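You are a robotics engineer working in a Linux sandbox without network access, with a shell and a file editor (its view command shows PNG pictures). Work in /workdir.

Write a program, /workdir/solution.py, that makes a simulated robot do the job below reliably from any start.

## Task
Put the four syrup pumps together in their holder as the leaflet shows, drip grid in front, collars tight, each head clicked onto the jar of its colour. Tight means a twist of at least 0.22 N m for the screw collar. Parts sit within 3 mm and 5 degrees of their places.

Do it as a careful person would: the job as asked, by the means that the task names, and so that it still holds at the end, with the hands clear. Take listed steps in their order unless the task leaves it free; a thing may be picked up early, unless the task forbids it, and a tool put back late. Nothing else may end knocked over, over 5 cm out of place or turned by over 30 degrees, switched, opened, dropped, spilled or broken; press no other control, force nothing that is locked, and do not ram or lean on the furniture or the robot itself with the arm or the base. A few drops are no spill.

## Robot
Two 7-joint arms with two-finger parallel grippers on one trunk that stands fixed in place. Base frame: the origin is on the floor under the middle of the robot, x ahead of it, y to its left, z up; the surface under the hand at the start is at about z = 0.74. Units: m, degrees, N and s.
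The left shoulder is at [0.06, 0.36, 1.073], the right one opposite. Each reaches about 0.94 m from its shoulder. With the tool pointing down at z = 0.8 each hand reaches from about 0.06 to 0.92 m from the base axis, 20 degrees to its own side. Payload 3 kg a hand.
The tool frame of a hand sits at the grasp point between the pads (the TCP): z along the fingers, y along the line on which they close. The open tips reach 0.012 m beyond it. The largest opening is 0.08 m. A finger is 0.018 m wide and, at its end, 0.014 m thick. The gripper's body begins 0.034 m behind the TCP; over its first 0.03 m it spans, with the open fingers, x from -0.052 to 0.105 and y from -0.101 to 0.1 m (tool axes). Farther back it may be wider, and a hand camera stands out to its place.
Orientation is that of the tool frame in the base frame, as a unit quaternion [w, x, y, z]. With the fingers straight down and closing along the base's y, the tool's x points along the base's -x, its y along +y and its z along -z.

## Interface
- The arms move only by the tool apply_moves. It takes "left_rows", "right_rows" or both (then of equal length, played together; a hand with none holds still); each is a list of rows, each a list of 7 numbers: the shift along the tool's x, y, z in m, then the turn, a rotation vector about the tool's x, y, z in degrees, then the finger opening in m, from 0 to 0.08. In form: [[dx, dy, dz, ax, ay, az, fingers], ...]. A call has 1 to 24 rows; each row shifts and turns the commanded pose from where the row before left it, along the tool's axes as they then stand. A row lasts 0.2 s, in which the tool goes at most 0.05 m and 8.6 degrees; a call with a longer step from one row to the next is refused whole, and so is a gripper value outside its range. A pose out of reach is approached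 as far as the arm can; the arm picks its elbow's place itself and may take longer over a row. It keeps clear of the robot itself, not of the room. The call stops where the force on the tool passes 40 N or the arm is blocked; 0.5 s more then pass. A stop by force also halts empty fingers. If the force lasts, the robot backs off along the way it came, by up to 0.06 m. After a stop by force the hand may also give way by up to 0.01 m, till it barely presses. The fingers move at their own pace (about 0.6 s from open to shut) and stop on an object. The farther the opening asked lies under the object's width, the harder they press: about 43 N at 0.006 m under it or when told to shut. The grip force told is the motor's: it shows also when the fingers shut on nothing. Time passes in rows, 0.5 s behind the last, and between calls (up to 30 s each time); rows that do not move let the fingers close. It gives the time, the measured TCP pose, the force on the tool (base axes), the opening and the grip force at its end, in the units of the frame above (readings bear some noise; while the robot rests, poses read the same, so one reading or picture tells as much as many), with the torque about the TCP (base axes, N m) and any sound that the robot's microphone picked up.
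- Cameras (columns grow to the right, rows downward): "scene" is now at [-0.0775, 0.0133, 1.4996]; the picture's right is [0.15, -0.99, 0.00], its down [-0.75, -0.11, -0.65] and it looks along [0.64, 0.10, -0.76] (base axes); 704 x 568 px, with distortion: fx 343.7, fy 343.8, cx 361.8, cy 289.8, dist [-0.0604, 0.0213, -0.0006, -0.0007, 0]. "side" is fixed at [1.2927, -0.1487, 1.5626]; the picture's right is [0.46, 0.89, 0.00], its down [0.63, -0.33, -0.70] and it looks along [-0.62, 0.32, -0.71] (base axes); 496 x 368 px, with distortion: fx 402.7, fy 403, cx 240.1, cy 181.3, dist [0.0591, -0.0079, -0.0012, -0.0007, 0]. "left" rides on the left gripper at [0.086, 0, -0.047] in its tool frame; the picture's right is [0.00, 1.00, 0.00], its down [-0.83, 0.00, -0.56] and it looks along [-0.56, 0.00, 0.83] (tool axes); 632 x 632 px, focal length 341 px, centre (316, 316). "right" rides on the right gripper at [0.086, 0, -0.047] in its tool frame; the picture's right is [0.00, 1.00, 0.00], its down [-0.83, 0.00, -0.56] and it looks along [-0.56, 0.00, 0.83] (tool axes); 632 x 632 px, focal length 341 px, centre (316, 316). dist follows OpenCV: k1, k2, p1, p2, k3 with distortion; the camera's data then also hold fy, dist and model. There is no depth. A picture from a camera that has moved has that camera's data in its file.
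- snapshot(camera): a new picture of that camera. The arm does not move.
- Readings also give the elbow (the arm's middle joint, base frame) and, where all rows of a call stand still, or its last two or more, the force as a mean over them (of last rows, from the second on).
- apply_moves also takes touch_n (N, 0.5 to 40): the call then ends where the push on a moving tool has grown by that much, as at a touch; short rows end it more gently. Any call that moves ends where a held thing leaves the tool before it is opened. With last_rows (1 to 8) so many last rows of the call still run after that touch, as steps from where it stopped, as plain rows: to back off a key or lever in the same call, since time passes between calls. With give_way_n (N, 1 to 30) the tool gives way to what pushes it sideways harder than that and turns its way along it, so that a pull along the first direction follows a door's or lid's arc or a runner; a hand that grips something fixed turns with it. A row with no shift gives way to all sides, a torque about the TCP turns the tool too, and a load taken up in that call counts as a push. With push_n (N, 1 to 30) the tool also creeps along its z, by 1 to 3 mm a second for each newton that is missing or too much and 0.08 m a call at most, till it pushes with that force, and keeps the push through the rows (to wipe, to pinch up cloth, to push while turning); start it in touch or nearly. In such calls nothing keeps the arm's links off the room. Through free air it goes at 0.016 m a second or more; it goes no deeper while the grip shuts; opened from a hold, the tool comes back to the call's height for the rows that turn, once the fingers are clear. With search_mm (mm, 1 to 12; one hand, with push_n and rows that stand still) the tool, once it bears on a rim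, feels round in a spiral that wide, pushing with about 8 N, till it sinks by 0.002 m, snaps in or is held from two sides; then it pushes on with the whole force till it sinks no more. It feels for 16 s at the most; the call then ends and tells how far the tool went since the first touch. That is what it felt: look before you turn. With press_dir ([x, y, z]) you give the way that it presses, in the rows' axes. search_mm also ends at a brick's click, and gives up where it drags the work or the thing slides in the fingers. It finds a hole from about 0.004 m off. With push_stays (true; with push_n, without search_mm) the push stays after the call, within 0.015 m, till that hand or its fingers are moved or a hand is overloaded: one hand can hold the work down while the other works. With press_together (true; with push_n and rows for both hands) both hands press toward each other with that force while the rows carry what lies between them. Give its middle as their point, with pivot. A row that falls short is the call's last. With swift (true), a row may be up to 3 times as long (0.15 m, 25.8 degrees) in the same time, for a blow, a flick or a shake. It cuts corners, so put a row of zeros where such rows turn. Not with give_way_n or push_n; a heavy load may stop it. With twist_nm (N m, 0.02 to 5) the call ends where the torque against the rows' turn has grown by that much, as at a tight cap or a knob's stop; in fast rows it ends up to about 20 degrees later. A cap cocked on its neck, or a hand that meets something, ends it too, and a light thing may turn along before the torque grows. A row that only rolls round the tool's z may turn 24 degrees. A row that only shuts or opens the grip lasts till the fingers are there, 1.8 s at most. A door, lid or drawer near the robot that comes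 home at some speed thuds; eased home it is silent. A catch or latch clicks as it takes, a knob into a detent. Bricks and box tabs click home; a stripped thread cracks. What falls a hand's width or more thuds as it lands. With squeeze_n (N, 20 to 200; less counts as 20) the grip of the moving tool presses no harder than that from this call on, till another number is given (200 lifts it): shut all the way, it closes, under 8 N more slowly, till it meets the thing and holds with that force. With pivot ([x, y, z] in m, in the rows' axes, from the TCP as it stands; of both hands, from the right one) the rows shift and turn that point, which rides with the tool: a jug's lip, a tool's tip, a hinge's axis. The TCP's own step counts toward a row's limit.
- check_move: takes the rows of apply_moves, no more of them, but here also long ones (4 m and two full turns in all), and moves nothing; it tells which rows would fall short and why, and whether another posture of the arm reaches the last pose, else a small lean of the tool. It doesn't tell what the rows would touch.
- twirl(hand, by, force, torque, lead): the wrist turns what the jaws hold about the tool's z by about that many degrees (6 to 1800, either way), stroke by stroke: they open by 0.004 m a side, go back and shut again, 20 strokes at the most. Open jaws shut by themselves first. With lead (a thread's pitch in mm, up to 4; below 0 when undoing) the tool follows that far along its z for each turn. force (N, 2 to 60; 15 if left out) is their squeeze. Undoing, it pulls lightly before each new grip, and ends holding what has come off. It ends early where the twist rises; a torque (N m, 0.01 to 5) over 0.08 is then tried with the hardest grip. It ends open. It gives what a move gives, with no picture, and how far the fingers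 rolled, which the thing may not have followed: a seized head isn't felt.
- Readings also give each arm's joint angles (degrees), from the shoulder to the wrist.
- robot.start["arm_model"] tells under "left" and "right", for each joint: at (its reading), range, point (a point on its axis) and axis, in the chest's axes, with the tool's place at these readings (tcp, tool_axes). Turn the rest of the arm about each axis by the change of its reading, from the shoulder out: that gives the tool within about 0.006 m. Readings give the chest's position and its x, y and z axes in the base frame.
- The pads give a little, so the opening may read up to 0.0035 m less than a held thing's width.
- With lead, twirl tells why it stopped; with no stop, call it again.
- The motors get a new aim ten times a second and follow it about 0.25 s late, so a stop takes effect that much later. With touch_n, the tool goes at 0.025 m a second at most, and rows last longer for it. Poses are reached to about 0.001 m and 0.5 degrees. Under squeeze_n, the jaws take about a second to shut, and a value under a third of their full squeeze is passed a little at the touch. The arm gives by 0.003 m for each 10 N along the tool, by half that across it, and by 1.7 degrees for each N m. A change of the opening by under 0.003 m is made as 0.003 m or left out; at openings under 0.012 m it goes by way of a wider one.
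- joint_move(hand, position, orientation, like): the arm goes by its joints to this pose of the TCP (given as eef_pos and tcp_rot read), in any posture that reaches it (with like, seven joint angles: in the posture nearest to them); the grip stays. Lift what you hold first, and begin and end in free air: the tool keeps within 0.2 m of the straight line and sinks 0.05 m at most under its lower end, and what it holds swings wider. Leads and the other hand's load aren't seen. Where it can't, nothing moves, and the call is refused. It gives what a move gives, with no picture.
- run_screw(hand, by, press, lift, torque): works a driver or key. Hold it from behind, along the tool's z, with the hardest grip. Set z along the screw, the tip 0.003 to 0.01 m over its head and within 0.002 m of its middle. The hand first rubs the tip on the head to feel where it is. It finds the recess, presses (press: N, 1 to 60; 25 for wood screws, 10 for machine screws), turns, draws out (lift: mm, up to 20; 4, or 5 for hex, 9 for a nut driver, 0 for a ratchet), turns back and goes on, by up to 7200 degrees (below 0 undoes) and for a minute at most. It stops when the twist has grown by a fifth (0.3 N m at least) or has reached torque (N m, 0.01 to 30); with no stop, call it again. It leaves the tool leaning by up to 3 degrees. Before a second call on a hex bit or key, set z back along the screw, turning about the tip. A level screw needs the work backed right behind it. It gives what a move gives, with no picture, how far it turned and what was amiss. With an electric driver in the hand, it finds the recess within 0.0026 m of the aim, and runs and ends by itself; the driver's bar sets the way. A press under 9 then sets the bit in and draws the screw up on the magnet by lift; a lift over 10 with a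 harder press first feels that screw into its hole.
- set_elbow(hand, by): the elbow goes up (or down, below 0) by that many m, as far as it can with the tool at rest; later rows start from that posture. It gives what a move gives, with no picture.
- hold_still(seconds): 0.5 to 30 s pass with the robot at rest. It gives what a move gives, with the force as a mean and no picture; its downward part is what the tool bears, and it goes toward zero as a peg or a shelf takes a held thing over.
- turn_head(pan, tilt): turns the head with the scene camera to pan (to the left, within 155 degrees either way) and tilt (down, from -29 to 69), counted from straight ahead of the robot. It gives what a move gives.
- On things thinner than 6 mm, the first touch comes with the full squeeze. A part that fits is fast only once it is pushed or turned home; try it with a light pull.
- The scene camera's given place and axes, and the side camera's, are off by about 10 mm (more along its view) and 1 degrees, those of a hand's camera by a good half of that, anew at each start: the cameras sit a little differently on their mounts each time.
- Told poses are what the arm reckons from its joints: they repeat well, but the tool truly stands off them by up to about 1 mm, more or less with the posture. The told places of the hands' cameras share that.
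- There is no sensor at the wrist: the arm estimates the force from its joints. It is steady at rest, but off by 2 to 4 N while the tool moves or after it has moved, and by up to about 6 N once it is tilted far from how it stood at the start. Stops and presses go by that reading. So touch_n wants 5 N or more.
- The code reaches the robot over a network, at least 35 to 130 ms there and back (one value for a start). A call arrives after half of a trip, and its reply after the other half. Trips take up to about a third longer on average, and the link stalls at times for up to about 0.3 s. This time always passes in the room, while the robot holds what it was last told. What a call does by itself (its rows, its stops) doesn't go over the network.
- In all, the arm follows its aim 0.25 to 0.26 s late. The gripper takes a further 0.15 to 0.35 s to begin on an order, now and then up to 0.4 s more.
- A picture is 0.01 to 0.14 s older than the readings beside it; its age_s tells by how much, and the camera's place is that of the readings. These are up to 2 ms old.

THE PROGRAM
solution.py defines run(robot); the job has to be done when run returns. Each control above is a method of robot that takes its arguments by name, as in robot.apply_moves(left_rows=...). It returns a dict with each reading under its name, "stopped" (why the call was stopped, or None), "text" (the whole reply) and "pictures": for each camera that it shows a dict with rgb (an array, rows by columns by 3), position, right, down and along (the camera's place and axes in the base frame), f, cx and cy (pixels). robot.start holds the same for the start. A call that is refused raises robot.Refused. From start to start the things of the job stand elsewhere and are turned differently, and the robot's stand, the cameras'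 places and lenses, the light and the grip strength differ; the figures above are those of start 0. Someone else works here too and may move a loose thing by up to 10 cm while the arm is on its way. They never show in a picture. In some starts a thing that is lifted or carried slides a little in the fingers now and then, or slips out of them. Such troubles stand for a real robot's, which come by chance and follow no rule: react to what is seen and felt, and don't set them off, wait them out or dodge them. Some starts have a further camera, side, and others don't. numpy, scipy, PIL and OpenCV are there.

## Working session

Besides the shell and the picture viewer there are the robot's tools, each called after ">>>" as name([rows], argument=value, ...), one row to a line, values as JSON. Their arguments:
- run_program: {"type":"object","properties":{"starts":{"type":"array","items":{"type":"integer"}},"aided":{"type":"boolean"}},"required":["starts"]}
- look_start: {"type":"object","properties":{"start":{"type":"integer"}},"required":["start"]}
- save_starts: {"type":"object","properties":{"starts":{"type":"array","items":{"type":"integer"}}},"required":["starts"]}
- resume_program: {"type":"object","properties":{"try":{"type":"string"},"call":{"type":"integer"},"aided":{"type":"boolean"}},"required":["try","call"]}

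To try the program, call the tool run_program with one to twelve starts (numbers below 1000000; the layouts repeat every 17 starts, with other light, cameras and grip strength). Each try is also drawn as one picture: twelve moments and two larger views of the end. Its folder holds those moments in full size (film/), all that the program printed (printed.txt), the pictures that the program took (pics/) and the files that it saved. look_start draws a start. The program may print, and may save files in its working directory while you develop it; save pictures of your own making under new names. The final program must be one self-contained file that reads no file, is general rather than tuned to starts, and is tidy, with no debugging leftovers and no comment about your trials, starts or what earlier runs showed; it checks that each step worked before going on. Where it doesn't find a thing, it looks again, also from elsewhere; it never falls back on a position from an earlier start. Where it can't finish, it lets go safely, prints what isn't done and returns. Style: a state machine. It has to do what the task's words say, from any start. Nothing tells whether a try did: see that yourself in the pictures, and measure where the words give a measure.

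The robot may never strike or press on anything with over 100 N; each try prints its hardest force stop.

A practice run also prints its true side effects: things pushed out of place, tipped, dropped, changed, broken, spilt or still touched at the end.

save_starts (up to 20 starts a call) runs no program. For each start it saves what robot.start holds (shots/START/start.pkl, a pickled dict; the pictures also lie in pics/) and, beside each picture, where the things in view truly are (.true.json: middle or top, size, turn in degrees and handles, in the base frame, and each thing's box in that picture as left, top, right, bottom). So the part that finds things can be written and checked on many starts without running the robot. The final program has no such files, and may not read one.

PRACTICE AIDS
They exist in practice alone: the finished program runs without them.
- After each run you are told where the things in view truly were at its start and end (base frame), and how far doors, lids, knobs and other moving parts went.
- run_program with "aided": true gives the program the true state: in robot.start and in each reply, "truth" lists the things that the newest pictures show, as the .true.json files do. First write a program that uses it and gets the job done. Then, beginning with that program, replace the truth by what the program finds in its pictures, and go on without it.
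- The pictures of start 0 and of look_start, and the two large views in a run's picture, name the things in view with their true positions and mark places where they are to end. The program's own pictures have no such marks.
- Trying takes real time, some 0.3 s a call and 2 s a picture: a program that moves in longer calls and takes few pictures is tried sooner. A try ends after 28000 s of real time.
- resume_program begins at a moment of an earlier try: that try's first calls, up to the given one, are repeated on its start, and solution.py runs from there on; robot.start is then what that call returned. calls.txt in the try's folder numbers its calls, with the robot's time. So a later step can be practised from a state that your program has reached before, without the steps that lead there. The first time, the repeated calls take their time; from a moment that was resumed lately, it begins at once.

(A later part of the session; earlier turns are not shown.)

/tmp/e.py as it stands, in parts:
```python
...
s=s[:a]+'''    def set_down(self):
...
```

>>> run_program(starts=[94,95,96,97,98,99,100,101,102,103,104,105])

```text
start 94: the program ran to its end; ended at 1680 s after 732 calls; force stops 0; side effects: none; picture: runs/050_start94/film.png
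truly, at the start (base frame, m): drip grid middle [0.724, 0.162, 0.75], turned -88.0 degrees; strawberry syrup jar middle [0.849, 0.436, 0.792], turned -107.0 degrees; pump body middle [0.632, 0.184, 0.813], turned -103.0 degrees; pineapple syrup jar middle [0.743, 0.407, 0.792], turned -122.0 degrees; pump body middle [0.598, 0.005, 0.758], turned -169.0 degrees; mint syrup jar middle [0.762, 0.517, 0.792], turned -173.0 degrees; pump body middle [0.857, -0.177, 0.752], turned 132.0 degrees; grape syrup jar middle [0.675, 0.498, 0.792], turned -71.0 degrees; pump body middle [0.504, -0.098, 0.753], turned 48.0 degrees; screw collar middle [0.445, -0.068, 0.749], turned -98.0 degrees; red pump head middle [0.583, 0.466, 0.754], turned -98.0 degrees; screw collar middle [0.438, -0.149, 0.749], turned -106.0 degrees; yellow pump head middle [0.528, 0.599, 0.754], turned -90.0 degrees; screw collar middle [0.537, -0.272, 0.749], turned -95.0 degrees; green pump head middle [0.437, 0.373, 0.754], turned -95.0 degrees; screw collar middle [0.706, -0.315, 0.749], turned -96.0 degrees
truly, at the end (base frame, m): drip grid middle [0.585, 0.149, 0.754], turned -90.0 degrees; strawberry syrup jar middle [0.655, 0.284, 0.796], turned -91.0 degrees; pump body middle [0.655, 0.284, 0.825], turned -48.0 degrees; pineapple syrup jar middle [0.655, 0.194, 0.796], turned -90.0 degrees; pump body middle [0.656, 0.194, 0.825], turned 159.0 degrees; mint syrup jar middle [0.655, 0.105, 0.796], turned -179.0 degrees; pump body middle [0.655, 0.105, 0.825], turned 118.0 degrees; grape syrup jar middle [0.655, 0.014, 0.796], turned -89.0 degrees; pump body middle [0.655, 0.014, 0.825], turned 98.0 degrees; screw collar middle [0.655, 0.014, 0.844], turned -100.0 degrees; red pump head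 middle [0.633, 0.284, 0.895], turned -90.0 degrees; screw collar middle [0.655, 0.105, 0.844], turned -113.0 degrees; yellow pump head middle [0.634, 0.194, 0.894], turned -90.0 degrees; screw collar middle [0.655, 0.194, 0.844], turned -100.0 degrees; green pump head middle [0.634, 0.105, 0.894], turned -91.0 degrees; screw collar middle [0.655, 0.284, 0.844], turned 168.0 degrees
The four pumps stand finished in their holder.

start 95: the program ran to its end; ended at 1785 s after 806 calls; force stops 0; side effects: none; picture: runs/050_start95/film.png
truly, at the start (base frame, m): drip grid middle [0.755, 0.15, 0.75], turned -90.0 degrees; strawberry syrup jar middle [0.866, 0.436, 0.792], turned 15.0 degrees; pump body middle [0.46, 0.011, 0.752], turned 173.0 degrees; pineapple syrup jar middle [0.73, 0.403, 0.792], turned 58.0 degrees; pump body middle [0.653, -0.068, 0.758], turned 103.0 degrees; mint syrup jar middle [0.823, 0.568, 0.792], turned 105.0 degrees; pump body middle [0.755, -0.28, 0.758], turned 100.0 degrees; grape syrup jar middle [0.723, 0.494, 0.792], turned -83.0 degrees; pump body middle [0.797, -0.387, 0.752], turned -108.0 degrees; screw collar middle [0.583, -0.077, 0.749], turned -63.0 degrees; red pump head middle [0.46, 0.419, 0.754], turned -70.0 degrees; screw collar middle [0.524, -0.171, 0.749], turned -156.0 degrees; yellow pump head middle [0.619, 0.603, 0.754], turned -76.0 degrees; screw collar middle [0.526, -0.329, 0.749], turned 37.0 degrees; green pump head middle [0.493, 0.291, 0.754], turned -110.0 degrees; screw collar middle [0.679, -0.28, 0.749], turned -89.0 degrees
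truly, at the end (base frame, m): drip grid middle [0.584, 0.151, 0.754], turned -90.0 degrees; strawberry syrup jar middle [0.655, 0.285, 0.796], turned 90.0 degrees; pump body middle [0.655, 0.014, 0.825], turned -149.0 degrees; pineapple syrup jar middle [0.655, 0.194, 0.796], turned 90.0 degrees; pump body middle [0.655, 0.285, 0.825], turned 13.0 degrees; mint syrup jar middle [0.655, 0.105, 0.796], turned 91.0 degrees; pump body middle [0.655, 0.194, 0.825], turned 93.0 degrees; grape syrup jar middle [0.655, 0.015, 0.796], turned -88.0 degrees; pump body middle [0.655, 0.105, 0.825], turned -174.0 degrees; screw collar middle [0.655, 0.285, 0.844], turned -66.0 degrees; red pump head middle [0.633, 0.285, 0.894], turned -89.0 degrees; screw collar middle [0.655, 0.015, 0.844], turned -160.0 degrees; yellow pump head middle [0.633, 0.194, 0.894], turned -90.0 degrees; screw collar middle [0.655, 0.105, 0.844], turned 34.0 degrees; green pump head middle [0.633, 0.105, 0.893], turned -90.0 degrees; screw collar middle [0.655, 0.194, 0.844], turned -121.0 degrees
carry: the hand was stopped: stopped in row 8 (left hand): the held thing left the tool; the commanded pose is now the measured one
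carry: the hand was stopped: stopped in row 9 (right hand): the held thing left the tool; the commanded pose is now the measured one
The four pumps stand finished in their holder.

start 96: the program ran to its end; ended at 1729 s after 791 calls; force stops 0; side effects: none; picture: runs/050_start96/film.png
truly, at the start (base frame, m): drip grid middle [0.787, 0.088, 0.75], turned -96.0 degrees; strawberry syrup jar middle [0.854, 0.339, 0.792], turned -95.0 degrees; pump body middle [0.677, 0.164, 0.782], turned 41.0 degrees; pineapple syrup jar middle [0.68, 0.313, 0.792], turned -102.0 degrees; pump body middle [0.812, -0.173, 0.752], turned -134.0 degrees; mint syrup jar middle [0.866, 0.45, 0.792], turned -93.0 degrees; pump body middle [0.59, -0.361, 0.752], turned 86.0 degrees; grape syrup jar middle [0.771, 0.384, 0.792], turned -118.0 degrees; pump body middle [0.49, -0.188, 0.752], turned 0.0 degrees; screw collar middle [0.579, -0.187, 0.749], turned -159.0 degrees; red pump head middle [0.476, 0.272, 0.754], turned -107.0 degrees; screw collar middle [0.589, -0.284, 0.749], turned -107.0 degrees; yellow pump head middle [0.463, 0.389, 0.754], turned -77.0 degrees; screw collar middle [0.513, -0.459, 0.749], turned 8.0 degrees; green pump head middle [0.489, 0.173, 0.754], turned -51.0 degrees; screw collar middle [0.779, -0.402, 0.749], turned 142.0 degrees
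truly, at the end (base frame, m): drip grid middle [0.584, 0.05, 0.754], turned -90.0 degrees; strawberry syrup jar middle [0.655, 0.184, 0.796], turned -91.0 degrees; pump body middle [0.655, -0.085, 0.825], turned -34.0 degrees; pineapple syrup jar middle [0.656, 0.095, 0.796], turned -90.0 degrees; pump body middle [0.655, 0.185, 0.825], turned 108.0 degrees; mint syrup jar middle [0.655, 0.005, 0.796], turned -89.0 degrees; pump body middle [0.655, 0.095, 0.825], turned 172.0 degrees; grape syrup jar middle [0.655, -0.085, 0.796], turned -89.0 degrees; pump body middle [0.655, 0.005, 0.825], turned -35.0 degrees; screw collar middle [0.655, 0.005, 0.844], turned -161.0 degrees; red pump head middle [0.633, 0.185, 0.894], turned -90.0 degrees; screw collar middle [0.655, 0.184, 0.844], turned -158.0 degrees; yellow pump head middle [0.633, 0.095, 0.894], turned -90.0 degrees; screw collar middle [0.656, 0.095, 0.844], turned 4.0 degrees; green pump head middle [0.633, 0.005, 0.894], turned -90.0 degrees; screw collar middle [0.655, -0.085, 0.844], turned 137.0 degrees
carry: the hand was stopped: stopped in row 5 (right hand): the held thing left the tool; the commanded pose is now the measured one
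pick: the hand was stopped: stopped in row 5 (right hand): the held thing left the tool; the commanded pose is now the measured one
The four pumps stand finished in their holder.

start 97: the program ran to its end; ended at 1976 s after 950 calls; force stops 0; side effects: none; picture: runs/050_start97/film.png
truly, at the start (base frame, m): drip grid middle [0.73, 0.117, 0.75], turned -91.0 degrees; strawberry syrup jar middle [0.752, 0.411, 0.792], turned -82.0 degrees; pump body middle [0.705, -0.318, 0.752], turned -51.0 degrees; pineapple syrup jar middle [0.675, 0.41, 0.792], turned -94.0 degrees; pump body middle [0.908, -0.179, 0.752], turned 144.0 degrees; mint syrup jar middle [0.817, 0.538, 0.792], turned -105.0 degrees; pump body middle [0.763, -0.294, 0.752], turned 10.0 degrees; grape syrup jar middle [0.668, 0.489, 0.792], turned -80.0 degrees; pump body middle [0.5, -0.371, 0.752], turned 87.0 degrees; screw collar middle [0.492, -0.08, 0.749], turned -143.0 degrees; red pump head middle [0.472, 0.37, 0.754], turned -104.0 degrees; screw collar middle [0.507, -0.165, 0.749], turned -21.0 degrees; yellow pump head middle [0.615, 0.604, 0.754], turned 90.0 degrees; screw collar middle [0.454, -0.249, 0.749], turned 82.0 degrees; green pump head middle [0.579, 0.408, 0.754], turned -123.0 degrees; screw collar middle [0.596, -0.21, 0.749], turned -98.0 degrees
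truly, at the end (base frame, m): drip grid middle [0.585, 0.149, 0.754], turned -90.0 degrees; strawberry syrup jar middle [0.656, 0.285, 0.796], turned -89.0 degrees; pump body middle [0.655, 0.194, 0.825], turned -41.0 degrees; pineapple syrup jar middle [0.656, 0.194, 0.796], turned -90.0 degrees; pump body middle [0.656, 0.105, 0.825], turned -17.0 degrees; mint syrup jar middle [0.655, 0.104, 0.796], turned -89.0 degrees; grape syrup jar middle [0.655, 0.014, 0.796], turned -89.0 degrees; pump body middle [0.655, 0.285, 0.825], turned 122.0 degrees; screw collar middle [0.655, 0.014, 0.844], turned -149.0 degrees; red pump head middle [0.633, 0.285, 0.894], turned -90.0 degrees; screw collar middle [0.655, 0.104, 0.844], turned -29.0 degrees; yellow pump head middle [0.633, 0.194, 0.894], turned -90.0 degrees; screw collar middle [0.656, 0.285, 0.844], turned -82.0 degrees; green pump head middle [0.634, 0.105, 0.895], turned -92.0 degrees; screw collar middle [0.656, 0.194, 0.844], turned -57.0 degrees; purple pump head middle [0.634, 0.014, 0.894], turned -90.0 degrees
carry: the hand was stopped: stopped in row 5 (left hand): the held thing left the tool; the commanded pose is now the measured one
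fit: the body does not go home
carry: the hand was stopped: stopped in row 14 (left hand): the held thing left the tool; the commanded pose is now the measured one
pick: the hand was stopped: stopped in row 5 (left hand): the held thing left the tool; the commanded pose is now the measured one
The four pumps stand finished in their holder.

start 98: the program ran to its end; ended at 593 s after 329 calls; force stops 0; side effects: none; picture: runs/050_start98/film.png
truly, at the start (base frame, m): drip grid middle [0.795, -0.01, 0.75], turned -95.0 degrees; strawberry syrup jar middle [0.845, 0.302, 0.792], turned -58.0 degrees; pump body middle [0.482, -0.179, 0.752], turned -84.0 degrees; pineapple syrup jar middle [0.715, 0.254, 0.792], turned 174.0 degrees; pump body middle [0.707, -0.228, 0.752], turned 99.0 degrees; mint syrup jar middle [0.723, 0.439, 0.792], turned -117.0 degrees; pump body middle [0.578, -0.462, 0.752], turned -12.0 degrees; grape syrup jar middle [0.749, 0.352, 0.792], turned -93.0 degrees; pump body middle [0.9, -0.297, 0.753], turned 25.0 degrees; screw collar middle [0.603, -0.219, 0.749], turned -7.0 degrees; red pump head middle [0.513, 0.309, 0.754], turned -85.0 degrees; screw collar middle [0.532, -0.334, 0.749], turned -84.0 degrees; yellow pump head middle [0.509, 0.445, 0.754], turned -58.0 degrees; screw collar middle [0.618, -0.3, 0.749], turned 158.0 degrees; green pump head middle [0.604, 0.246, 0.754], turned -101.0 degrees; screw collar middle [0.648, -0.453, 0.749], turned -101.0 degrees
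truly, at the end (base frame, m): drip grid middle [0.634, 0.001, 0.754], turned -90.0 degrees; strawberry syrup jar middle [0.705, 0.136, 0.796], turned -90.0 degrees; pump body middle [0.704, 0.045, 0.825], turned 101.0 degrees; pineapple syrup jar middle [0.705, 0.046, 0.796], turned 180.0 degrees; pump body middle [0.705, 0.136, 0.825], turned 4.0 degrees; mint syrup jar middle [0.705, -0.044, 0.796], turned 180.0 degrees; pump body middle [0.705, -0.043, 0.825], turned 4.0 degrees; grape syrup jar middle [0.704, -0.134, 0.796], turned -90.0 degrees; pump body middle [0.705, -0.135, 0.825], turned 101.0 degrees; screw collar middle [0.603, -0.219, 0.749], turned -7.0 degrees; red pump head middle [0.513, 0.309, 0.754], turned -85.0 degrees; screw collar middle [0.532, -0.334, 0.749], turned -84.0 degrees; yellow pump head middle [0.509, 0.445, 0.754], turned -58.0 degrees; screw collar middle [0.618, -0.3, 0.749], turned 158.0 degrees; green pump head middle [0.604, 0.246, 0.754], turned -101.0 degrees; screw collar middle [0.648, -0.453, 0.749], turned -101.0 degrees
pick: the left hand has no free way
survey: the left hand has no free way
survey: the left hand has no free way
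survey: the left hand has no free way
survey: the left hand has no free way
survey: the left hand has no free way
survey: the left hand has no free way
survey: the left hand has no free way
survey: the left hand has no free way
survey: the left hand has no free way
survey: the left hand has no free way
survey: the left hand has no free way
finish: the left hand has no free way
Not done: collar not fitted, collar not fitted, collar not fitted, collar not fitted, red head not fitted, yellow head not fitted, green head not fitted, purple head not fitted

start 99: the program ran to its end; ended at 1507 s after 666 calls; force stops 0; side effects: none; picture: runs/050_start99/film.png
truly, at the start (base frame, m): drip grid middle [0.567, -0.082, 0.75], turned 93.0 degrees; strawberry syrup jar middle [0.487, -0.257, 0.792], turned 96.0 degrees; pump body middle [0.655, 0.181, 0.753], turned 112.0 degrees; pineapple syrup jar middle [0.569, -0.323, 0.792], turned 101.0 degrees; pump body middle [0.482, 0.217, 0.752], turned -173.0 degrees; mint syrup jar middle [0.42, -0.413, 0.792], turned 60.0 degrees; pump body middle [0.852, 0.31, 0.752], turned -162.0 degrees; grape syrup jar middle [0.594, -0.444, 0.792], turned 74.0 degrees; pump body middle [0.709, 0.092, 0.758], turned 172.0 degrees; screw collar middle [0.753, 0.21, 0.749], turned -35.0 degrees; red pump head middle [0.827, -0.348, 0.754], turned 97.0 degrees; screw collar middle [0.728, 0.328, 0.749], turned 104.0 degrees; yellow pump head middle [0.857, -0.505, 0.754], turned 83.0 degrees; screw collar middle [0.617, 0.452, 0.749], turned 173.0 degrees; green pump head middle [0.697, -0.329, 0.754], turned 63.0 degrees; screw collar middle [0.712, 0.411, 0.749], turned 97.0 degrees
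truly, at the end (base frame, m): drip grid middle [0.716, -0.051, 0.754], turned 90.0 degrees; strawberry syrup jar middle [0.645, -0.185, 0.796], turned 91.0 degrees; pump body middle [0.645, -0.185, 0.825], turned 83.0 degrees; pineapple syrup jar middle [0.645, -0.094, 0.796], turned 90.0 degrees; pump body middle [0.646, -0.005, 0.825], turned -56.0 degrees; mint syrup jar middle [0.646, -0.005, 0.796], turned 90.0 degrees; pump body middle [0.645, 0.086, 0.825], turned -171.0 degrees; grape syrup jar middle [0.645, 0.085, 0.796], turned 91.0 degrees; pump body middle [0.646, -0.095, 0.825], turned 167.0 degrees; screw collar middle [0.645, 0.085, 0.844], turned -42.0 degrees; red pump head middle [0.667, -0.184, 0.894], turned 90.0 degrees; screw collar middle [0.646, -0.005, 0.844], turned 95.0 degrees; yellow pump head middle [0.668, -0.095, 0.894], turned 90.0 degrees; screw collar middle [0.645, -0.185, 0.844], turned 170.0 degrees; green pump head middle [0.668, -0.005, 0.894], turned 89.0 degrees; screw collar middle [0.645, -0.094, 0.844], turned 94.0 degrees
The four pumps stand finished in their holder.

start 100: the program ran to its end; ended at 1580 s after 700 calls; force stops 0; side effects: none; picture: runs/050_start100/film.png
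truly, at the start (base frame, m): drip grid middle [0.802, 0.003, 0.75], turned -91.0 degrees; strawberry syrup jar middle [0.811, 0.271, 0.792], turned -109.0 degrees; pump body middle [0.464, -0.035, 0.752], turned 44.0 degrees; pineapple syrup jar middle [0.724, 0.264, 0.792], turned -101.0 degrees; pump body middle [0.882, -0.318, 0.752], turned -17.0 degrees; mint syrup jar middle [0.893, 0.372, 0.792], turned -66.0 degrees; pump body middle [0.609, -0.364, 0.753], turned 114.0 degrees; grape syrup jar middle [0.725, 0.35, 0.792], turned -92.0 degrees; pump body middle [0.808, -0.52, 0.758], turned 58.0 degrees; screw collar middle [0.566, -0.238, 0.749], turned -155.0 degrees; red pump head middle [0.553, 0.312, 0.754], turned -103.0 degrees; screw collar middle [0.537, -0.316, 0.749], turned -110.0 degrees; yellow pump head middle [0.717, 0.453, 0.754], turned 76.0 degrees; screw collar middle [0.614, -0.477, 0.749], turned 93.0 degrees; green pump head middle [0.519, 0.167, 0.754], turned -101.0 degrees; screw collar middle [0.751, -0.467, 0.749], turned -87.0 degrees
truly, at the end (base frame, m): drip grid middle [0.634, -0.001, 0.754], turned -90.0 degrees; strawberry syrup jar middle [0.705, 0.135, 0.796], turned -90.0 degrees; pump body middle [0.705, 0.134, 0.825], turned -20.0 degrees; pineapple syrup jar middle [0.706, 0.045, 0.796], turned -90.0 degrees; pump body middle [0.706, -0.135, 0.825], turned -38.0 degrees; mint syrup jar middle [0.705, -0.045, 0.796], turned -89.0 degrees; pump body middle [0.705, -0.045, 0.825], turned -157.0 degrees; grape syrup jar middle [0.706, -0.135, 0.796], turned -90.0 degrees; pump body middle [0.706, 0.045, 0.825], turned 146.0 degrees; screw collar middle [0.705, -0.045, 0.844], turned -157.0 degrees; red pump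 head middle [0.683, 0.134, 0.894], turned -89.0 degrees; screw collar middle [0.705, 0.135, 0.844], turned 138.0 degrees; yellow pump head middle [0.684, 0.045, 0.895], turned -91.0 degrees; screw collar middle [0.706, 0.045, 0.844], turned 83.0 degrees; green pump head middle [0.683, -0.045, 0.894], turned -91.0 degrees; screw collar middle [0.706, -0.135, 0.844], turned -92.0 degrees
carry: the hand was stopped: stopped in row 3 (right hand): the held thing left the tool; the commanded pose is now the measured one
The four pumps stand finished in their holder.

start 101: the program ran to its end; ended at 1580 s after 703 calls; force stops 0; side effects: none; picture: runs/050_start101/film.png
truly, at the start (base frame, m): drip grid middle [0.734, -0.085, 0.75], turned -89.0 degrees; strawberry syrup jar middle [0.831, 0.186, 0.792], turned -11.0 degrees; pump body middle [0.443, -0.326, 0.752], turned -149.0 degrees; pineapple syrup jar middle [0.715, 0.15, 0.792], turned -65.0 degrees; pump body middle [0.463, -0.118, 0.753], turned -80.0 degrees; mint syrup jar middle [0.754, 0.313, 0.792], turned -83.0 degrees; pump body middle [0.609, -0.588, 0.755], turned -175.0 degrees; grape syrup jar middle [0.671, 0.234, 0.792], turned -95.0 degrees; pump body middle [0.432, -0.542, 0.752], turned -158.0 degrees; screw collar middle [0.534, -0.286, 0.749], turned -27.0 degrees; red pump head middle [0.447, 0.175, 0.754], turned -82.0 degrees; screw collar middle [0.558, -0.374, 0.749], turned 41.0 degrees; yellow pump head middle [0.563, 0.393, 0.754], turned -33.0 degrees; screw collar middle [0.606, -0.506, 0.749], turned -102.0 degrees; green pump head middle [0.519, 0.083, 0.754], turned -115.0 degrees; screw collar middle [0.723, -0.51, 0.749], turned -83.0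 degrees
truly, at the end (base frame, m): drip grid middle [0.584, -0.051, 0.754], turned -90.0 degrees; strawberry syrup jar middle [0.655, 0.085, 0.796], turned 1.0 degrees; pump body middle [0.655, 0.085, 0.825], turned -54.0 degrees; pineapple syrup jar middle [0.656, -0.006, 0.796], turned -90.0 degrees; pump body middle [0.655, -0.185, 0.825], turned 29.0 degrees; mint syrup jar middle [0.656, -0.095, 0.796], turned -90.0 degrees; pump body middle [0.655, -0.007, 0.825], turned -105.0 degrees; grape syrup jar middle [0.655, -0.185, 0.796], turned -88.0 degrees; pump body middle [0.656, -0.095, 0.825], turned 75.0 degrees; screw collar middle [0.656, -0.006, 0.844], turned -34.0 degrees; red pump head middle [0.633, 0.085, 0.894], turned -90.0 degrees; screw collar middle [0.656, -0.095, 0.844], turned 34.0 degrees; yellow pump head middle [0.633, -0.007, 0.894], turned -90.0 degrees; screw collar middle [0.655, 0.085, 0.844], turned -110.0 degrees; green pump head middle [0.634, -0.095, 0.894], turned -90.0 degrees; screw collar middle [0.655, -0.185, 0.844], turned -84.0 degrees
pick: the collar is no longer where it was
The four pumps stand finished in their holder.

start 102: the program ran to its end; ended at 1527 s after 704 calls; force stops 0; side effects: none; picture: runs/050_start102/film.png
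truly, at the start (base frame, m): drip grid middle [0.845, 0.101, 0.75], turned -90.0 degrees; strawberry syrup jar middle [0.873, 0.317, 0.792], turned -109.0 degrees; pump body middle [0.839, -0.003, 0.771], turned -76.0 degrees; pineapple syrup jar middle [0.786, 0.358, 0.792], turned -68.0 degrees; pump body middle [0.689, 0.235, 0.759], turned 174.0 degrees; mint syrup jar middle [0.899, 0.531, 0.792], turned -57.0 degrees; pump body middle [0.468, -0.155, 0.752], turned 83.0 degrees; grape syrup jar middle [0.794, 0.478, 0.792], turned -76.0 degrees; pump body middle [0.697, 0.017, 0.757], turned -3.0 degrees; screw collar middle [0.583, -0.036, 0.749], turned 47.0 degrees; red pump head middle [0.634, 0.42, 0.754], turned -85.0 degrees; screw collar middle [0.613, -0.13, 0.749], turned -1.0 degrees; yellow pump head middle [0.779, 0.586, 0.754], turned -100.0 degrees; screw collar middle [0.596, -0.286, 0.749], turned -79.0 degrees; green pump head middle [0.655, 0.337, 0.754], turned -86.0 degrees; screw collar middle [0.677, -0.25, 0.749], turned -80.0 degrees
truly, at the end (base frame, m): drip grid middle [0.685, 0.099, 0.754], turned -90.0 degrees; strawberry syrup jar middle [0.755, 0.234, 0.796], turned -179.0 degrees; pump body middle [0.755, 0.054, 0.825], turned 34.0 degrees; pineapple syrup jar middle [0.755, 0.144, 0.796], turned -89.0 degrees; pump body middle [0.755, 0.235, 0.825], turned 155.0 degrees; mint syrup jar middle [0.756, 0.054, 0.796], turned -90.0 degrees; pump body middle [0.756, -0.036, 0.825], turned -4.0 degrees; grape syrup jar middle [0.756, -0.036, 0.796], turned -90.0 degrees; pump body middle [0.755, 0.145, 0.825], turned -59.0 degrees; screw collar middle [0.756, 0.054, 0.844], turned 38.0 degrees; red pump head middle [0.733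, 0.234, 0.893], turned -90.0 degrees; screw collar middle [0.755, 0.144, 0.844], turned -4.0 degrees; yellow pump head middle [0.733, 0.145, 0.894], turned -90.0 degrees; screw collar middle [0.756, -0.036, 0.844], turned -92.0 degrees; green pump head middle [0.733, 0.054, 0.894], turned -90.0 degrees; screw collar middle [0.755, 0.234, 0.844], turned 175.0 degrees
The four pumps stand finished in their holder.

start 103: the program ran to its end; ended at 1577 s after 723 calls; force stops 0; side effects: none; picture: runs/050_start103/film.png
truly, at the start (base frame, m): drip grid middle [0.801, 0.041, 0.75], turned -95.0 degrees; strawberry syrup jar middle [0.801, 0.275, 0.792], turned -98.0 degrees; pump body middle [0.802, -0.195, 0.752], turned 99.0 degrees; pineapple syrup jar middle [0.722, 0.273, 0.792], turned -92.0 degrees; pump body middle [0.718, 0.05, 0.777], turned -59.0 degrees; mint syrup jar middle [0.838, 0.419, 0.792], turned -106.0 degrees; pump body middle [0.936, -0.288, 0.752], turned -90.0 degrees; grape syrup jar middle [0.739, 0.367, 0.792], turned -83.0 degrees; pump body middle [0.776, -0.407, 0.752], turned 78.0 degrees; screw collar middle [0.602, -0.239, 0.749], turned -30.0 degrees; red pump head middle [0.62, 0.308, 0.754], turned 78.0 degrees; screw collar middle [0.603, -0.37, 0.749], turned -11.0 degrees; yellow pump head middle [0.739, 0.462, 0.754], turned -67.0 degrees; screw collar middle [0.64, -0.456, 0.749], turned 87.0 degrees; green pump head middle [0.563, 0.218, 0.754], turned -48.0 degrees; screw collar middle [0.681, -0.436, 0.749], turned -10.0 degrees
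truly, at the end (base frame, m): drip grid middle [0.634, -0.001, 0.754], turned -90.0 degrees; strawberry syrup jar middle [0.706, 0.135, 0.796], turned -90.0 degrees; pineapple syrup jar middle [0.705, 0.044, 0.796], turned -89.0 degrees; pump body middle [0.706, 0.134, 0.825], turned -85.0 degrees; mint syrup jar middle [0.706, -0.045, 0.796], turned -180.0 degrees; grape syrup jar middle [0.705, -0.135, 0.796], turned -90.0 degrees; screw collar middle [0.705, -0.135, 0.844], turned -33.0 degrees; red pump head middle [0.684, 0.134, 0.894], turned -91.0 degrees; screw collar middle [0.706, -0.045, 0.844], turned -17.0 degrees; yellow pump head middle [0.683, 0.044, 0.894], turned -89.0 degrees; screw collar middle [0.705, 0.044, 0.844], turned 95.0 degrees; green pump head middle [0.684, -0.045, 0.894], turned -90.0 degrees; screw collar middle [0.706, 0.135, 0.844], turned -29.0 degrees; purple pump head middle [0.683, -0.136, 0.894], turned -89.0 degrees; drying stand middle [0.755, -0.31, 0.789], turned -90.0 degrees
pick: the collar is no longer where it was
The four pumps stand finished in their holder.

start 104: the program ran to its end; ended at 1504 s after 694 calls; force stops 0; side effects: none; picture: runs/050_start104/film.png
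truly, at the start (base frame, m): drip grid middle [0.749, 0.044, 0.75], turned -94.0 degrees; strawberry syrup jar middle [0.755, 0.301, 0.792], turned -104.0 degrees; pump body middle [0.512, -0.024, 0.752], turned 154.0 degrees; pineapple syrup jar middle [0.667, 0.31, 0.792], turned -103.0 degrees; pump body middle [0.571, -0.025, 0.758], turned 159.0 degrees; mint syrup jar middle [0.865, 0.365, 0.792], turned -68.0 degrees; pump body middle [0.397, -0.193, 0.752], turned 111.0 degrees; grape syrup jar middle [0.687, 0.426, 0.792], turned -86.0 degrees; pump body middle [0.484, -0.456, 0.752], turned 141.0 degrees; screw collar middle [0.55, -0.181, 0.749], turned 172.0 degrees; red pump head middle [0.471, 0.307, 0.754], turned -112.0 degrees; screw collar middle [0.484, -0.281, 0.749], turned -60.0 degrees; yellow pump head middle [0.553, 0.529, 0.754], turned -130.0 degrees; screw collar middle [0.569, -0.311, 0.749], turned -122.0 degrees; green pump head middle [0.47, 0.231, 0.754], turned -103.0 degrees; screw collar middle [0.656, -0.414, 0.749], turned -33.0 degrees
truly, at the end (base frame, m): drip grid middle [0.584, 0.05, 0.754], turned -90.0 degrees; strawberry syrup jar middle [0.655, 0.184, 0.796], turned -90.0 degrees; pump body middle [0.655, 0.095, 0.825], turned 81.0 degrees; pineapple syrup jar middle [0.655, 0.095, 0.796], turned -89.0 degrees; pump body middle [0.655, 0.184, 0.825], turned -143.0 degrees; mint syrup jar middle [0.655, 0.005, 0.796], turned 0.0 degrees; pump body middle [0.655, 0.005, 0.825], turned -45.0 degrees; grape syrup jar middle [0.655, -0.086, 0.796], turned -90.0 degrees; pump body middle [0.655, -0.086, 0.825], turned -132.0 degrees; screw collar middle [0.655, -0.086, 0.844], turned 169.0 degrees; red pump head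 middle [0.633, 0.184, 0.894], turned -89.0 degrees; screw collar middle [0.655, 0.005, 0.844], turned -62.0 degrees; yellow pump head middle [0.633, 0.095, 0.894], turned -90.0 degrees; screw collar middle [0.655, 0.184, 0.844], turned -125.0 degrees; green pump head middle [0.633, 0.005, 0.894], turned -90.0 degrees; screw collar middle [0.655, 0.095, 0.844], turned -34.0 degrees
pick: the yellow jar is no longer where it was
The four pumps stand finished in their holder.

start 105: the program ran to its end; ended at 2022 s after 1012 calls; force stops 0; side effects: none; picture: runs/050_start105/film.png
truly, at the start (base frame, m): drip grid middle [0.752, 0.076, 0.75], turned -92.0 degrees; strawberry syrup jar middle [0.823, 0.34, 0.792], turned 54.0 degrees; pump body middle [0.67, -0.096, 0.777], turned 31.0 degrees; pineapple syrup jar middle [0.719, 0.306, 0.792], turned -111.0 degrees; pump body middle [0.508, -0.482, 0.752], turned 70.0 degrees; mint syrup jar middle [0.784, 0.471, 0.792], turned -104.0 degrees; pump body middle [0.917, -0.234, 0.752], turned -114.0 degrees; grape syrup jar middle [0.702, 0.435, 0.792], turned -92.0 degrees; pump body middle [0.587, 0.058, 0.756], turned 9.0 degrees; screw collar middle [0.506, -0.184, 0.749], turned -61.0 degrees; red pump head middle [0.541, 0.362, 0.754], turned -94.0 degrees; screw collar middle [0.529, -0.256, 0.749], turned 171.0 degrees; yellow pump head middle [0.665, 0.542, 0.754], turned 137.0 degrees; screw collar middle [0.579, -0.391, 0.749], turned 130.0 degrees; green pump head middle [0.451, 0.242, 0.754], turned -68.0 degrees; screw collar middle [0.766, -0.374, 0.749], turned -82.0 degrees
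truly, at the end (base frame, m): drip grid middle [0.585, 0.05, 0.754], turned -90.0 degrees; strawberry syrup jar middle [0.655, 0.184, 0.796], turned 91.0 degrees; pump body middle [0.656, 0.095, 0.825], turned 79.0 degrees; pineapple syrup jar middle [0.656, 0.096, 0.796], turned -90.0 degrees; pump body middle [0.655, 0.185, 0.825], turned 85.0 degrees; mint syrup jar middle [0.656, 0.006, 0.796], turned -89.0 degrees; pump body middle [0.656, 0.005, 0.825], turned 147.0 degrees; grape syrup jar middle [0.655, -0.085, 0.796], turned -89.0 degrees; pump body middle [0.655, -0.085, 0.825], turned -14.0 degrees; screw collar middle [0.655, -0.085, 0.844], turned -64.0 degrees; red pump head middle [0.633, 0.185, 0.894], turned -90.0 degrees; screw collar middle [0.656, 0.006, 0.844], turned 160.0 degrees; yellow pump head middle [0.634, 0.096, 0.894], turned -91.0 degrees; screw collar middle [0.656, 0.096, 0.844], turned 124.0 degrees; green pump head middle [0.634, 0.005, 0.894], turned -90.0 degrees; screw collar middle [0.655, 0.184, 0.844], turned -75.0 degrees
pick: the yellow jar is no longer where it was
carry: the hand was stopped: stopped in row 11 (right hand): the held thing left the tool; the commanded pose is now the measured one
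pick: the fingers do not hold the red head
recover: the hand was stopped: stopped in row 1 (left hand): the held thing left the tool; the commanded pose is now the measured one
carry: the hand was stopped: stopped in row 8 (left hand): the held thing left the tool; the commanded pose is now the measured one
release: the left hand fell short
recover: the left hand fell short
The four pumps stand finished in their holder.
```

```bash
cd /workdir; md5sum solution.py; ls runs/050_start98 | head; tail -14 runs/050_start98/calls.txt | cut -c1-260; ls runs/050_start98/pics | tail -4; sed -n '/    def way(/,/^    def transfers/p' src/e_plan.py
```

```text
404560a5c45ea9808197452f644d9663  solution.py
calls.txt
film
film.png
pics
printed.txt
solution.py
316 556.2 s apply_moves
317 560.8 s apply_moves
318 565.1 s apply_moves
319 566.2 s apply_moves
320 567.3 s hold_still
321 567.3 s snapshot
322 572.8 s apply_moves
323 575.2 s apply_moves
324 578.2 s apply_moves
325 579.6 s apply_moves
326 581.9 s apply_moves
327 583.0 s hold_still
328 583.0 s snapshot
329 593.1 s apply_moves
362_left.json
362_left.png
370_left.json
370_left.png
    def way(self, hand, start, end, opening, grasp=None):
        """Legs that lead up, across and down from one tool pose to another, as low as is safe.
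        With a grasp, the hand carries the thing."""
        boxes, arm = HAND_BOXES + finger_boxes(opening), self.arms[hand]
        room = self.room if grasp else self.whole
        riders = [(np.eye(4), boxes)] + ([(inverse(grasp.pose), boxes_of(self.thing))] if grasp else [])
        lowest = max(min(start[2, 3], end[2, 3]), 0 if grasp else LOOK_Z)
        for height in np.arange(lowest, 1.2, 0.025):
            a, b = (arm.within_reach(pose, height) for pose in (start, end))
            for long_way in (False, True):
                legs = [arc(start, a, False), arc(a, b, long_way), arc(b, end, False)]
                joints, strain, balls = arm.solve(np.vstack(legs))
                if np.isinf(strain[2:]).any() or abs(np.diff(joints, axis=0)).max() > 0.6:
                    continue
                across = [pose for pose in (*legs[0], *legs[2]) if min(distance_over_table(pose, start),
                                                                        distance_over_table(pose, end)) > 0.002]
                if (room.arm_gap(balls[2:]) > self.least and room.arm_gap(balls[len(legs[0]):-len(legs[2])]) > CLEAR
                        and all(room.gap(pose, boxes) > self.least for pose in (*legs[0][2:], *legs[2]))
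                        and all(min(room.gap(pose @ at, parts), height_of(pose @ at, parts)) >= CLEAR
                                for pose in (*legs[1], *across) for at, parts in riders)):
                    return legs
                break
        return None

    def transfers(self, holds, targets):
```

View /workdir/runs/050_start98/film.png

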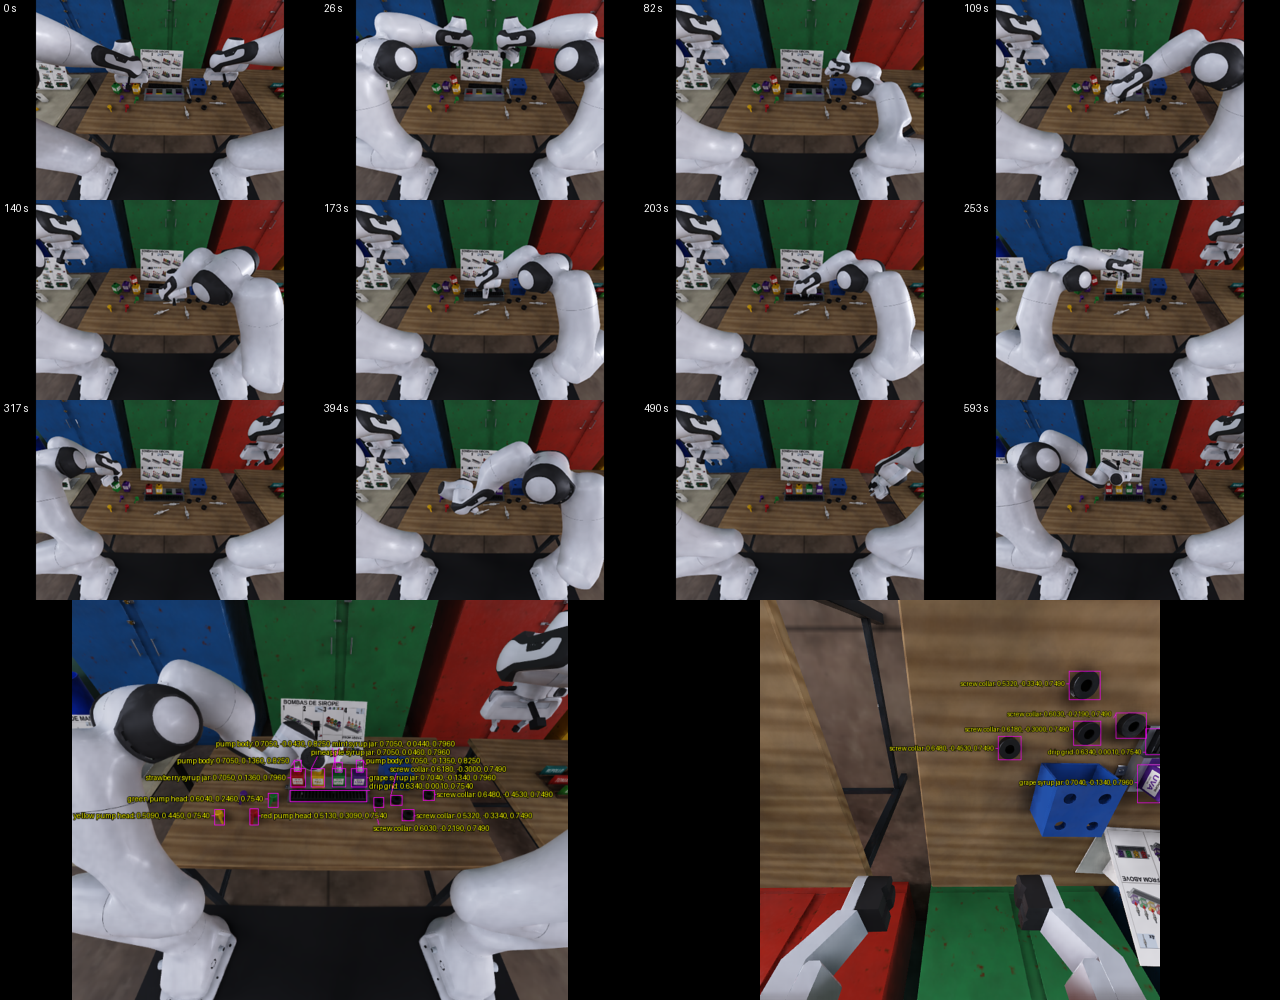

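```bash
cd /workdir/dev; cat > /tmp/h.py <<'E'
STOP=lambda s,n,r: n=='recover' or n=='carry' and s.move.thing.kind=='collar'
E
python mk.py /tmp/h.py && python smoke.py | tail -1; sed -n '1,/^def erect/p' ../src/e_plan.py | head -230
```

```text
# ---------------------------------------------------------------- arms and clearance

TIGHT, CLEAR = 0.002, 0.012  # the least gaps at work and on the way
LINK_RADIUS = 0.06
STAND_OFF = shift(z=-0.07)  # takes the fingers off what the other hand holds
LOOK_Z = 0.89  # an empty hand travels and looks from here or higher, above every loose thing


class Arm:
    """The kinematics of one arm, for many poses at once."""

    def __init__(self, model, chest):
        self.at, self.limits = np.radians(model["at"]), np.radians(model["range"]).T
        self.limits[0, 3] = math.radians(29)  # a straighter elbow follows badly
        self.axes, self.points = unit(model["axis"]) @ chest[:3, :3].T, apply(chest, model["point"])
        self.tool = chest @ make_pose(model["tcp"], Rotation.from_matrix(np.transpose(model["tool_axes"])).as_matrix())

    def forward(self, joints):
        """The tool's places and axes, and the joints' places and axes."""
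        rotation, origin, points, axes = np.tile(np.eye(3), (len(joints), 1, 1)), np.zeros(3), [], []
        for point, axis, change in zip(self.points, self.axes, (joints - self.at).T[..., None, None]):
            points.append(origin + rotation @ point)
            axes.append(rotation @ axis)
            cross = np.cross(np.eye(3), axis)
            rotation = rotation @ (np.eye(3) + np.sin(change) * cross + (1 - np.cos(change)) * (cross @ cross))
            origin = points[-1] - rotation @ point
        place = origin + rotation @ self.tool[:3, 3]
        return place, rotation @ self.tool[:3, :3], np.stack(points, 1), np.stack(axes, 1)

    def might_reach(self, pose):
        return np.linalg.norm(pose[:3, 3] - 0.21 * pose[:3, 2] - self.points[0]) < 0.81

    def within_reach(self, pose, height):
        """A pose lifted to at least a height, and drawn in as far as that puts it out of reach."""
        lifted = shift(z=max(0, height - pose[2, 3])) @ pose
        before, after = (apply(tool, -0.21 * Z) - self.points[0] for tool in (pose, lifted))
        excess = np.linalg.norm(after) - max(0.77, np.linalg.norm(before))
        return shift(*-1.5 * max(0, excess) * unit(after * (1, 1, 0))) @ lifted

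    def solve(self, poses):
        """For each pose: the joint angles with the elbow up, how strained they are (infinite out
        of reach), and the middles of balls that cover forearm and wrist."""
        goal, aim = poses[:, :3, 3], poses[:, :3, :3]
        flange = goal - 0.21 * aim[..., 2]
        joints = np.tile(np.radians([0, 15, 0, 100, 0, 60, 0]), (len(poses), 1))
        joints[:, 0] = self.axes[0, 2] * np.arctan2(*(flange - self.points[0]).T[1::-1])
        joints[:, 6] = np.sign(self.axes[6] @ self.tool[:3, 2]) * spin(self.forward(joints)[1].swapaxes(1, 2) @ aim)
        for _ in range(16):
            place, rotation, points, axes = self.forward(joints)
            error = np.c_[goal - place, 0.15 * np.cross(rotation, aim, axis=1).sum(2)]
            rates = np.concatenate([np.cross(axes, place[:, None] - points), 0.3 * axes], axis=2)
            pull = joints * (0, 0, -0.3, 0, -0.1, 0, 0)
            rest = error[..., None] - rates.swapaxes(1, 2) @ pull[..., None]
            step = pull + (rates @ np.linalg.solve(rates.swapaxes(1, 2) @ rates + 1e-4 * np.eye(6), rest))[..., 0]
            joints += step / np.maximum(1, abs(step).max(1, keepdims=True) / 0.4)
        middle = self.limits[:, 6].mean()
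        joints[:, 6] = (joints[:, 6] - middle + math.pi) % (2 * math.pi) - math.pi + middle
        margin = np.degrees(np.minimum(joints - self.limits[0], self.limits[1] - joints))
        strain = ((np.maximum(0, 1 - margin / 25) ** 2).sum(1) + np.maximum(0, 1 - abs(joints[:, 5]) / 0.45) ** 2
                  + 0.4 * (joints[:, [2, 4]] ** 2).sum(1))
        strain[(margin.min(1) < 4) | (np.linalg.norm(error, axis=1) > 0.003)] = np.inf
        wrist, forearm, side = points[:, 5], points[:, 3] - points[:, 5], 0.06 * axes[:, 5]
        balls = [flange, *(wrist + share * forearm for share in (0, 0.25, 0.5, 0.75, 1)),
                 *(wrist + share * forearm + sign * side for share in (0, 0.25) for sign in (-1, 1))]
        return joints, strain, np.stack(balls, 1)


def spin(rotations):
    """The part of rotations that is a turn about z, in radians."""
    return np.arctan2(rotations[..., 1, 0] - rotations[..., 0, 1], rotations[..., 0, 0] + rotations[..., 1, 1])


class Room:
    """The things that a hand, its arm and its load must keep clear of."""

    def __init__(self, things):
        self.cloud = np.vstack([apply(thing.pose, thing.shape.cloud) for thing in things if thing.pose is not None])
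        self.tree = KDTree(self.cloud)
        self.rows = np.ascontiguousarray(self.cloud.T, np.float32)

    def gap(self, pose, boxes):
        """How far boxes that ride on a pose stay from the things, up to CLEAR."""
        low, high = np.array(boxes, np.float32).swapaxes(0, 1)[..., None]
        pose = pose.astype(np.float32)
        local = pose[:3, :3].T @ (self.rows - pose[:3, 3:])
        local = local[:, ((local > low.min(0) - CLEAR) & (local < high.max(0) + CLEAR)).all(0)]
        outside = np.maximum(low - local, local - high)
        return (np.linalg.norm(np.maximum(outside, 0), axis=1) + np.minimum(outside.max(1), 0)).min(initial=CLEAR)

    def arm_gap(self, balls):
        """Half of how far the links stay from table and things, as their posture is not sure."""
        nearest = self.tree.query(balls, distance_upper_bound=LINK_RADIUS + 2 * CLEAR)[0].min()
        return (min(nearest, balls[..., 2].min() - TABLE_Z) - LINK_RADIUS) / 2


def height_of(pose, boxes):
    """How far boxes that ride on a pose stay above the table."""
    return pose[2, 3] + (np.array(boxes) * pose[2, :3]).min(1).sum(1).min() - TABLE_Z


def distance_over_table(a, b):
    return float(np.linalg.norm(a[:2, 3] - b[:2, 3]))


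def raised(tool, by):
    """A tool pose higher up, such that the fingers slide off what stands between them."""
    up = Z - tool[2, 1] * tool[:3, 1]
    return shift(*(by * up / up[2])) @ tool


def erect(tool):
```

>>> run_program(starts=[98,105])

```text
start 98: the program ran to its end; ended at 618 s after 344 calls; force stops 0; side effects: sirope collar3 is still touched; picture: runs/051_start98/film.png
truly, at the start (base frame, m): drip grid middle [0.795, -0.01, 0.75], turned -95.0 degrees; strawberry syrup jar middle [0.845, 0.302, 0.792], turned -58.0 degrees; pump body middle [0.482, -0.179, 0.752], turned -84.0 degrees; pineapple syrup jar middle [0.715, 0.254, 0.792], turned 174.0 degrees; pump body middle [0.707, -0.228, 0.752], turned 99.0 degrees; mint syrup jar middle [0.723, 0.439, 0.792], turned -117.0 degrees; pump body middle [0.578, -0.462, 0.752], turned -12.0 degrees; grape syrup jar middle [0.749, 0.352, 0.792], turned -93.0 degrees; pump body middle [0.9, -0.297, 0.753], turned 25.0 degrees; screw collar middle [0.603, -0.219, 0.749], turned -7.0 degrees; red pump head middle [0.513, 0.309, 0.754], turned -85.0 degrees; screw collar middle [0.532, -0.334, 0.749], turned -84.0 degrees; yellow pump head middle [0.509, 0.445, 0.754], turned -58.0 degrees; screw collar middle [0.618, -0.3, 0.749], turned 158.0 degrees; green pump head middle [0.604, 0.246, 0.754], turned -101.0 degrees; screw collar middle [0.648, -0.453, 0.749], turned -101.0 degrees
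truly, at the end (base frame, m): drip grid middle [0.634, 0.001, 0.754], turned -90.0 degrees; strawberry syrup jar middle [0.705, 0.135, 0.796], turned -89.0 degrees; pump body middle [0.704, 0.044, 0.825], turned 100.0 degrees; pineapple syrup jar middle [0.704, 0.045, 0.796], turned 180.0 degrees; pump body middle [0.705, 0.136, 0.825], turned 4.0 degrees; mint syrup jar middle [0.705, -0.044, 0.796], turned 180.0 degrees; pump body middle [0.705, -0.043, 0.825], turned 3.0 degrees; grape syrup jar middle [0.705, -0.135, 0.796], turned -90.0 degrees; pump body middle [0.704, -0.134, 0.825], turned 101.0 degrees; screw collar middle [0.603, -0.219, 0.749], turned -7.0 degrees; red pump head middle [0.513, 0.309, 0.754], turned -85.0 degrees; screw collar middle [0.532, -0.334, 0.749], turned -84.0 degrees; yellow pump head middle [0.509, 0.445, 0.754], turned -58.0 degrees; screw collar middle [0.703, -0.134, 0.919], turned 158.0 degrees; green pump head middle [0.604, 0.246, 0.754], turned -101.0 degrees; screw collar middle [0.648, -0.453, 0.749], turned -101.0 degrees
dev stop
Not done: collar not fitted, collar not fitted, collar not fitted, collar not fitted, red head not fitted, yellow head not fitted, green head not fitted, purple head not fitted
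calls 344 t 618 real 912 cpu 82

start 105: the program ran to its end; ended at 680 s after 367 calls; force stops 0; side effects: sirope collar1 is still touched; picture: runs/051_start105/film.png
truly, at the start (base frame, m): drip grid middle [0.752, 0.076, 0.75], turned -92.0 degrees; strawberry syrup jar middle [0.823, 0.34, 0.792], turned 54.0 degrees; pump body middle [0.67, -0.096, 0.777], turned 31.0 degrees; pineapple syrup jar middle [0.719, 0.306, 0.792], turned -111.0 degrees; pump body middle [0.508, -0.482, 0.752], turned 70.0 degrees; mint syrup jar middle [0.784, 0.471, 0.792], turned -104.0 degrees; pump body middle [0.917, -0.234, 0.752], turned -114.0 degrees; grape syrup jar middle [0.702, 0.435, 0.792], turned -92.0 degrees; pump body middle [0.587, 0.058, 0.756], turned 9.0 degrees; screw collar middle [0.506, -0.184, 0.749], turned -61.0 degrees; red pump head middle [0.541, 0.362, 0.754], turned -94.0 degrees; screw collar middle [0.529, -0.256, 0.749], turned 171.0 degrees; yellow pump head middle [0.665, 0.542, 0.754], turned 137.0 degrees; screw collar middle [0.579, -0.391, 0.749], turned 130.0 degrees; green pump head middle [0.451, 0.242, 0.754], turned -68.0 degrees; screw collar middle [0.766, -0.374, 0.749], turned -82.0 degrees
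truly, at the end (base frame, m): drip grid middle [0.584, 0.05, 0.754], turned -90.0 degrees; strawberry syrup jar middle [0.655, 0.186, 0.796], turned 0.0 degrees; pump body middle [0.655, 0.005, 0.825], turned 79.0 degrees; pineapple syrup jar middle [0.656, 0.096, 0.796], turned -90.0 degrees; pump body middle [0.656, -0.085, 0.825], turned -109.0 degrees; mint syrup jar middle [0.655, 0.005, 0.796], turned -91.0 degrees; pump body middle [0.656, 0.097, 0.825], turned 146.0 degrees; grape syrup jar middle [0.655, -0.085, 0.796], turned -89.0 degrees; pump body middle [0.656, 0.186, 0.825], turned -71.0 degrees; screw collar middle [0.655, -0.086, 0.92], turned -61.0 degrees; red pump head middle [0.541, 0.362, 0.754], turned -94.0 degrees; screw collar middle [0.529, -0.256, 0.749], turned 171.0 degrees; yellow pump head middle [0.665, 0.542, 0.754], turned 137.0 degrees; screw collar middle [0.579, -0.391, 0.749], turned 130.0 degrees; green pump head middle [0.451, 0.242, 0.754], turned -68.0 degrees; screw collar middle [0.766, -0.374, 0.749], turned -82.0 degrees
dev stop
Not done: collar not fitted, collar not fitted, collar not fitted, collar not fitted, red head not fitted, yellow head not fitted, green head not fitted, purple head not fitted
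calls 367 t 680 real 970 cpu 92
```

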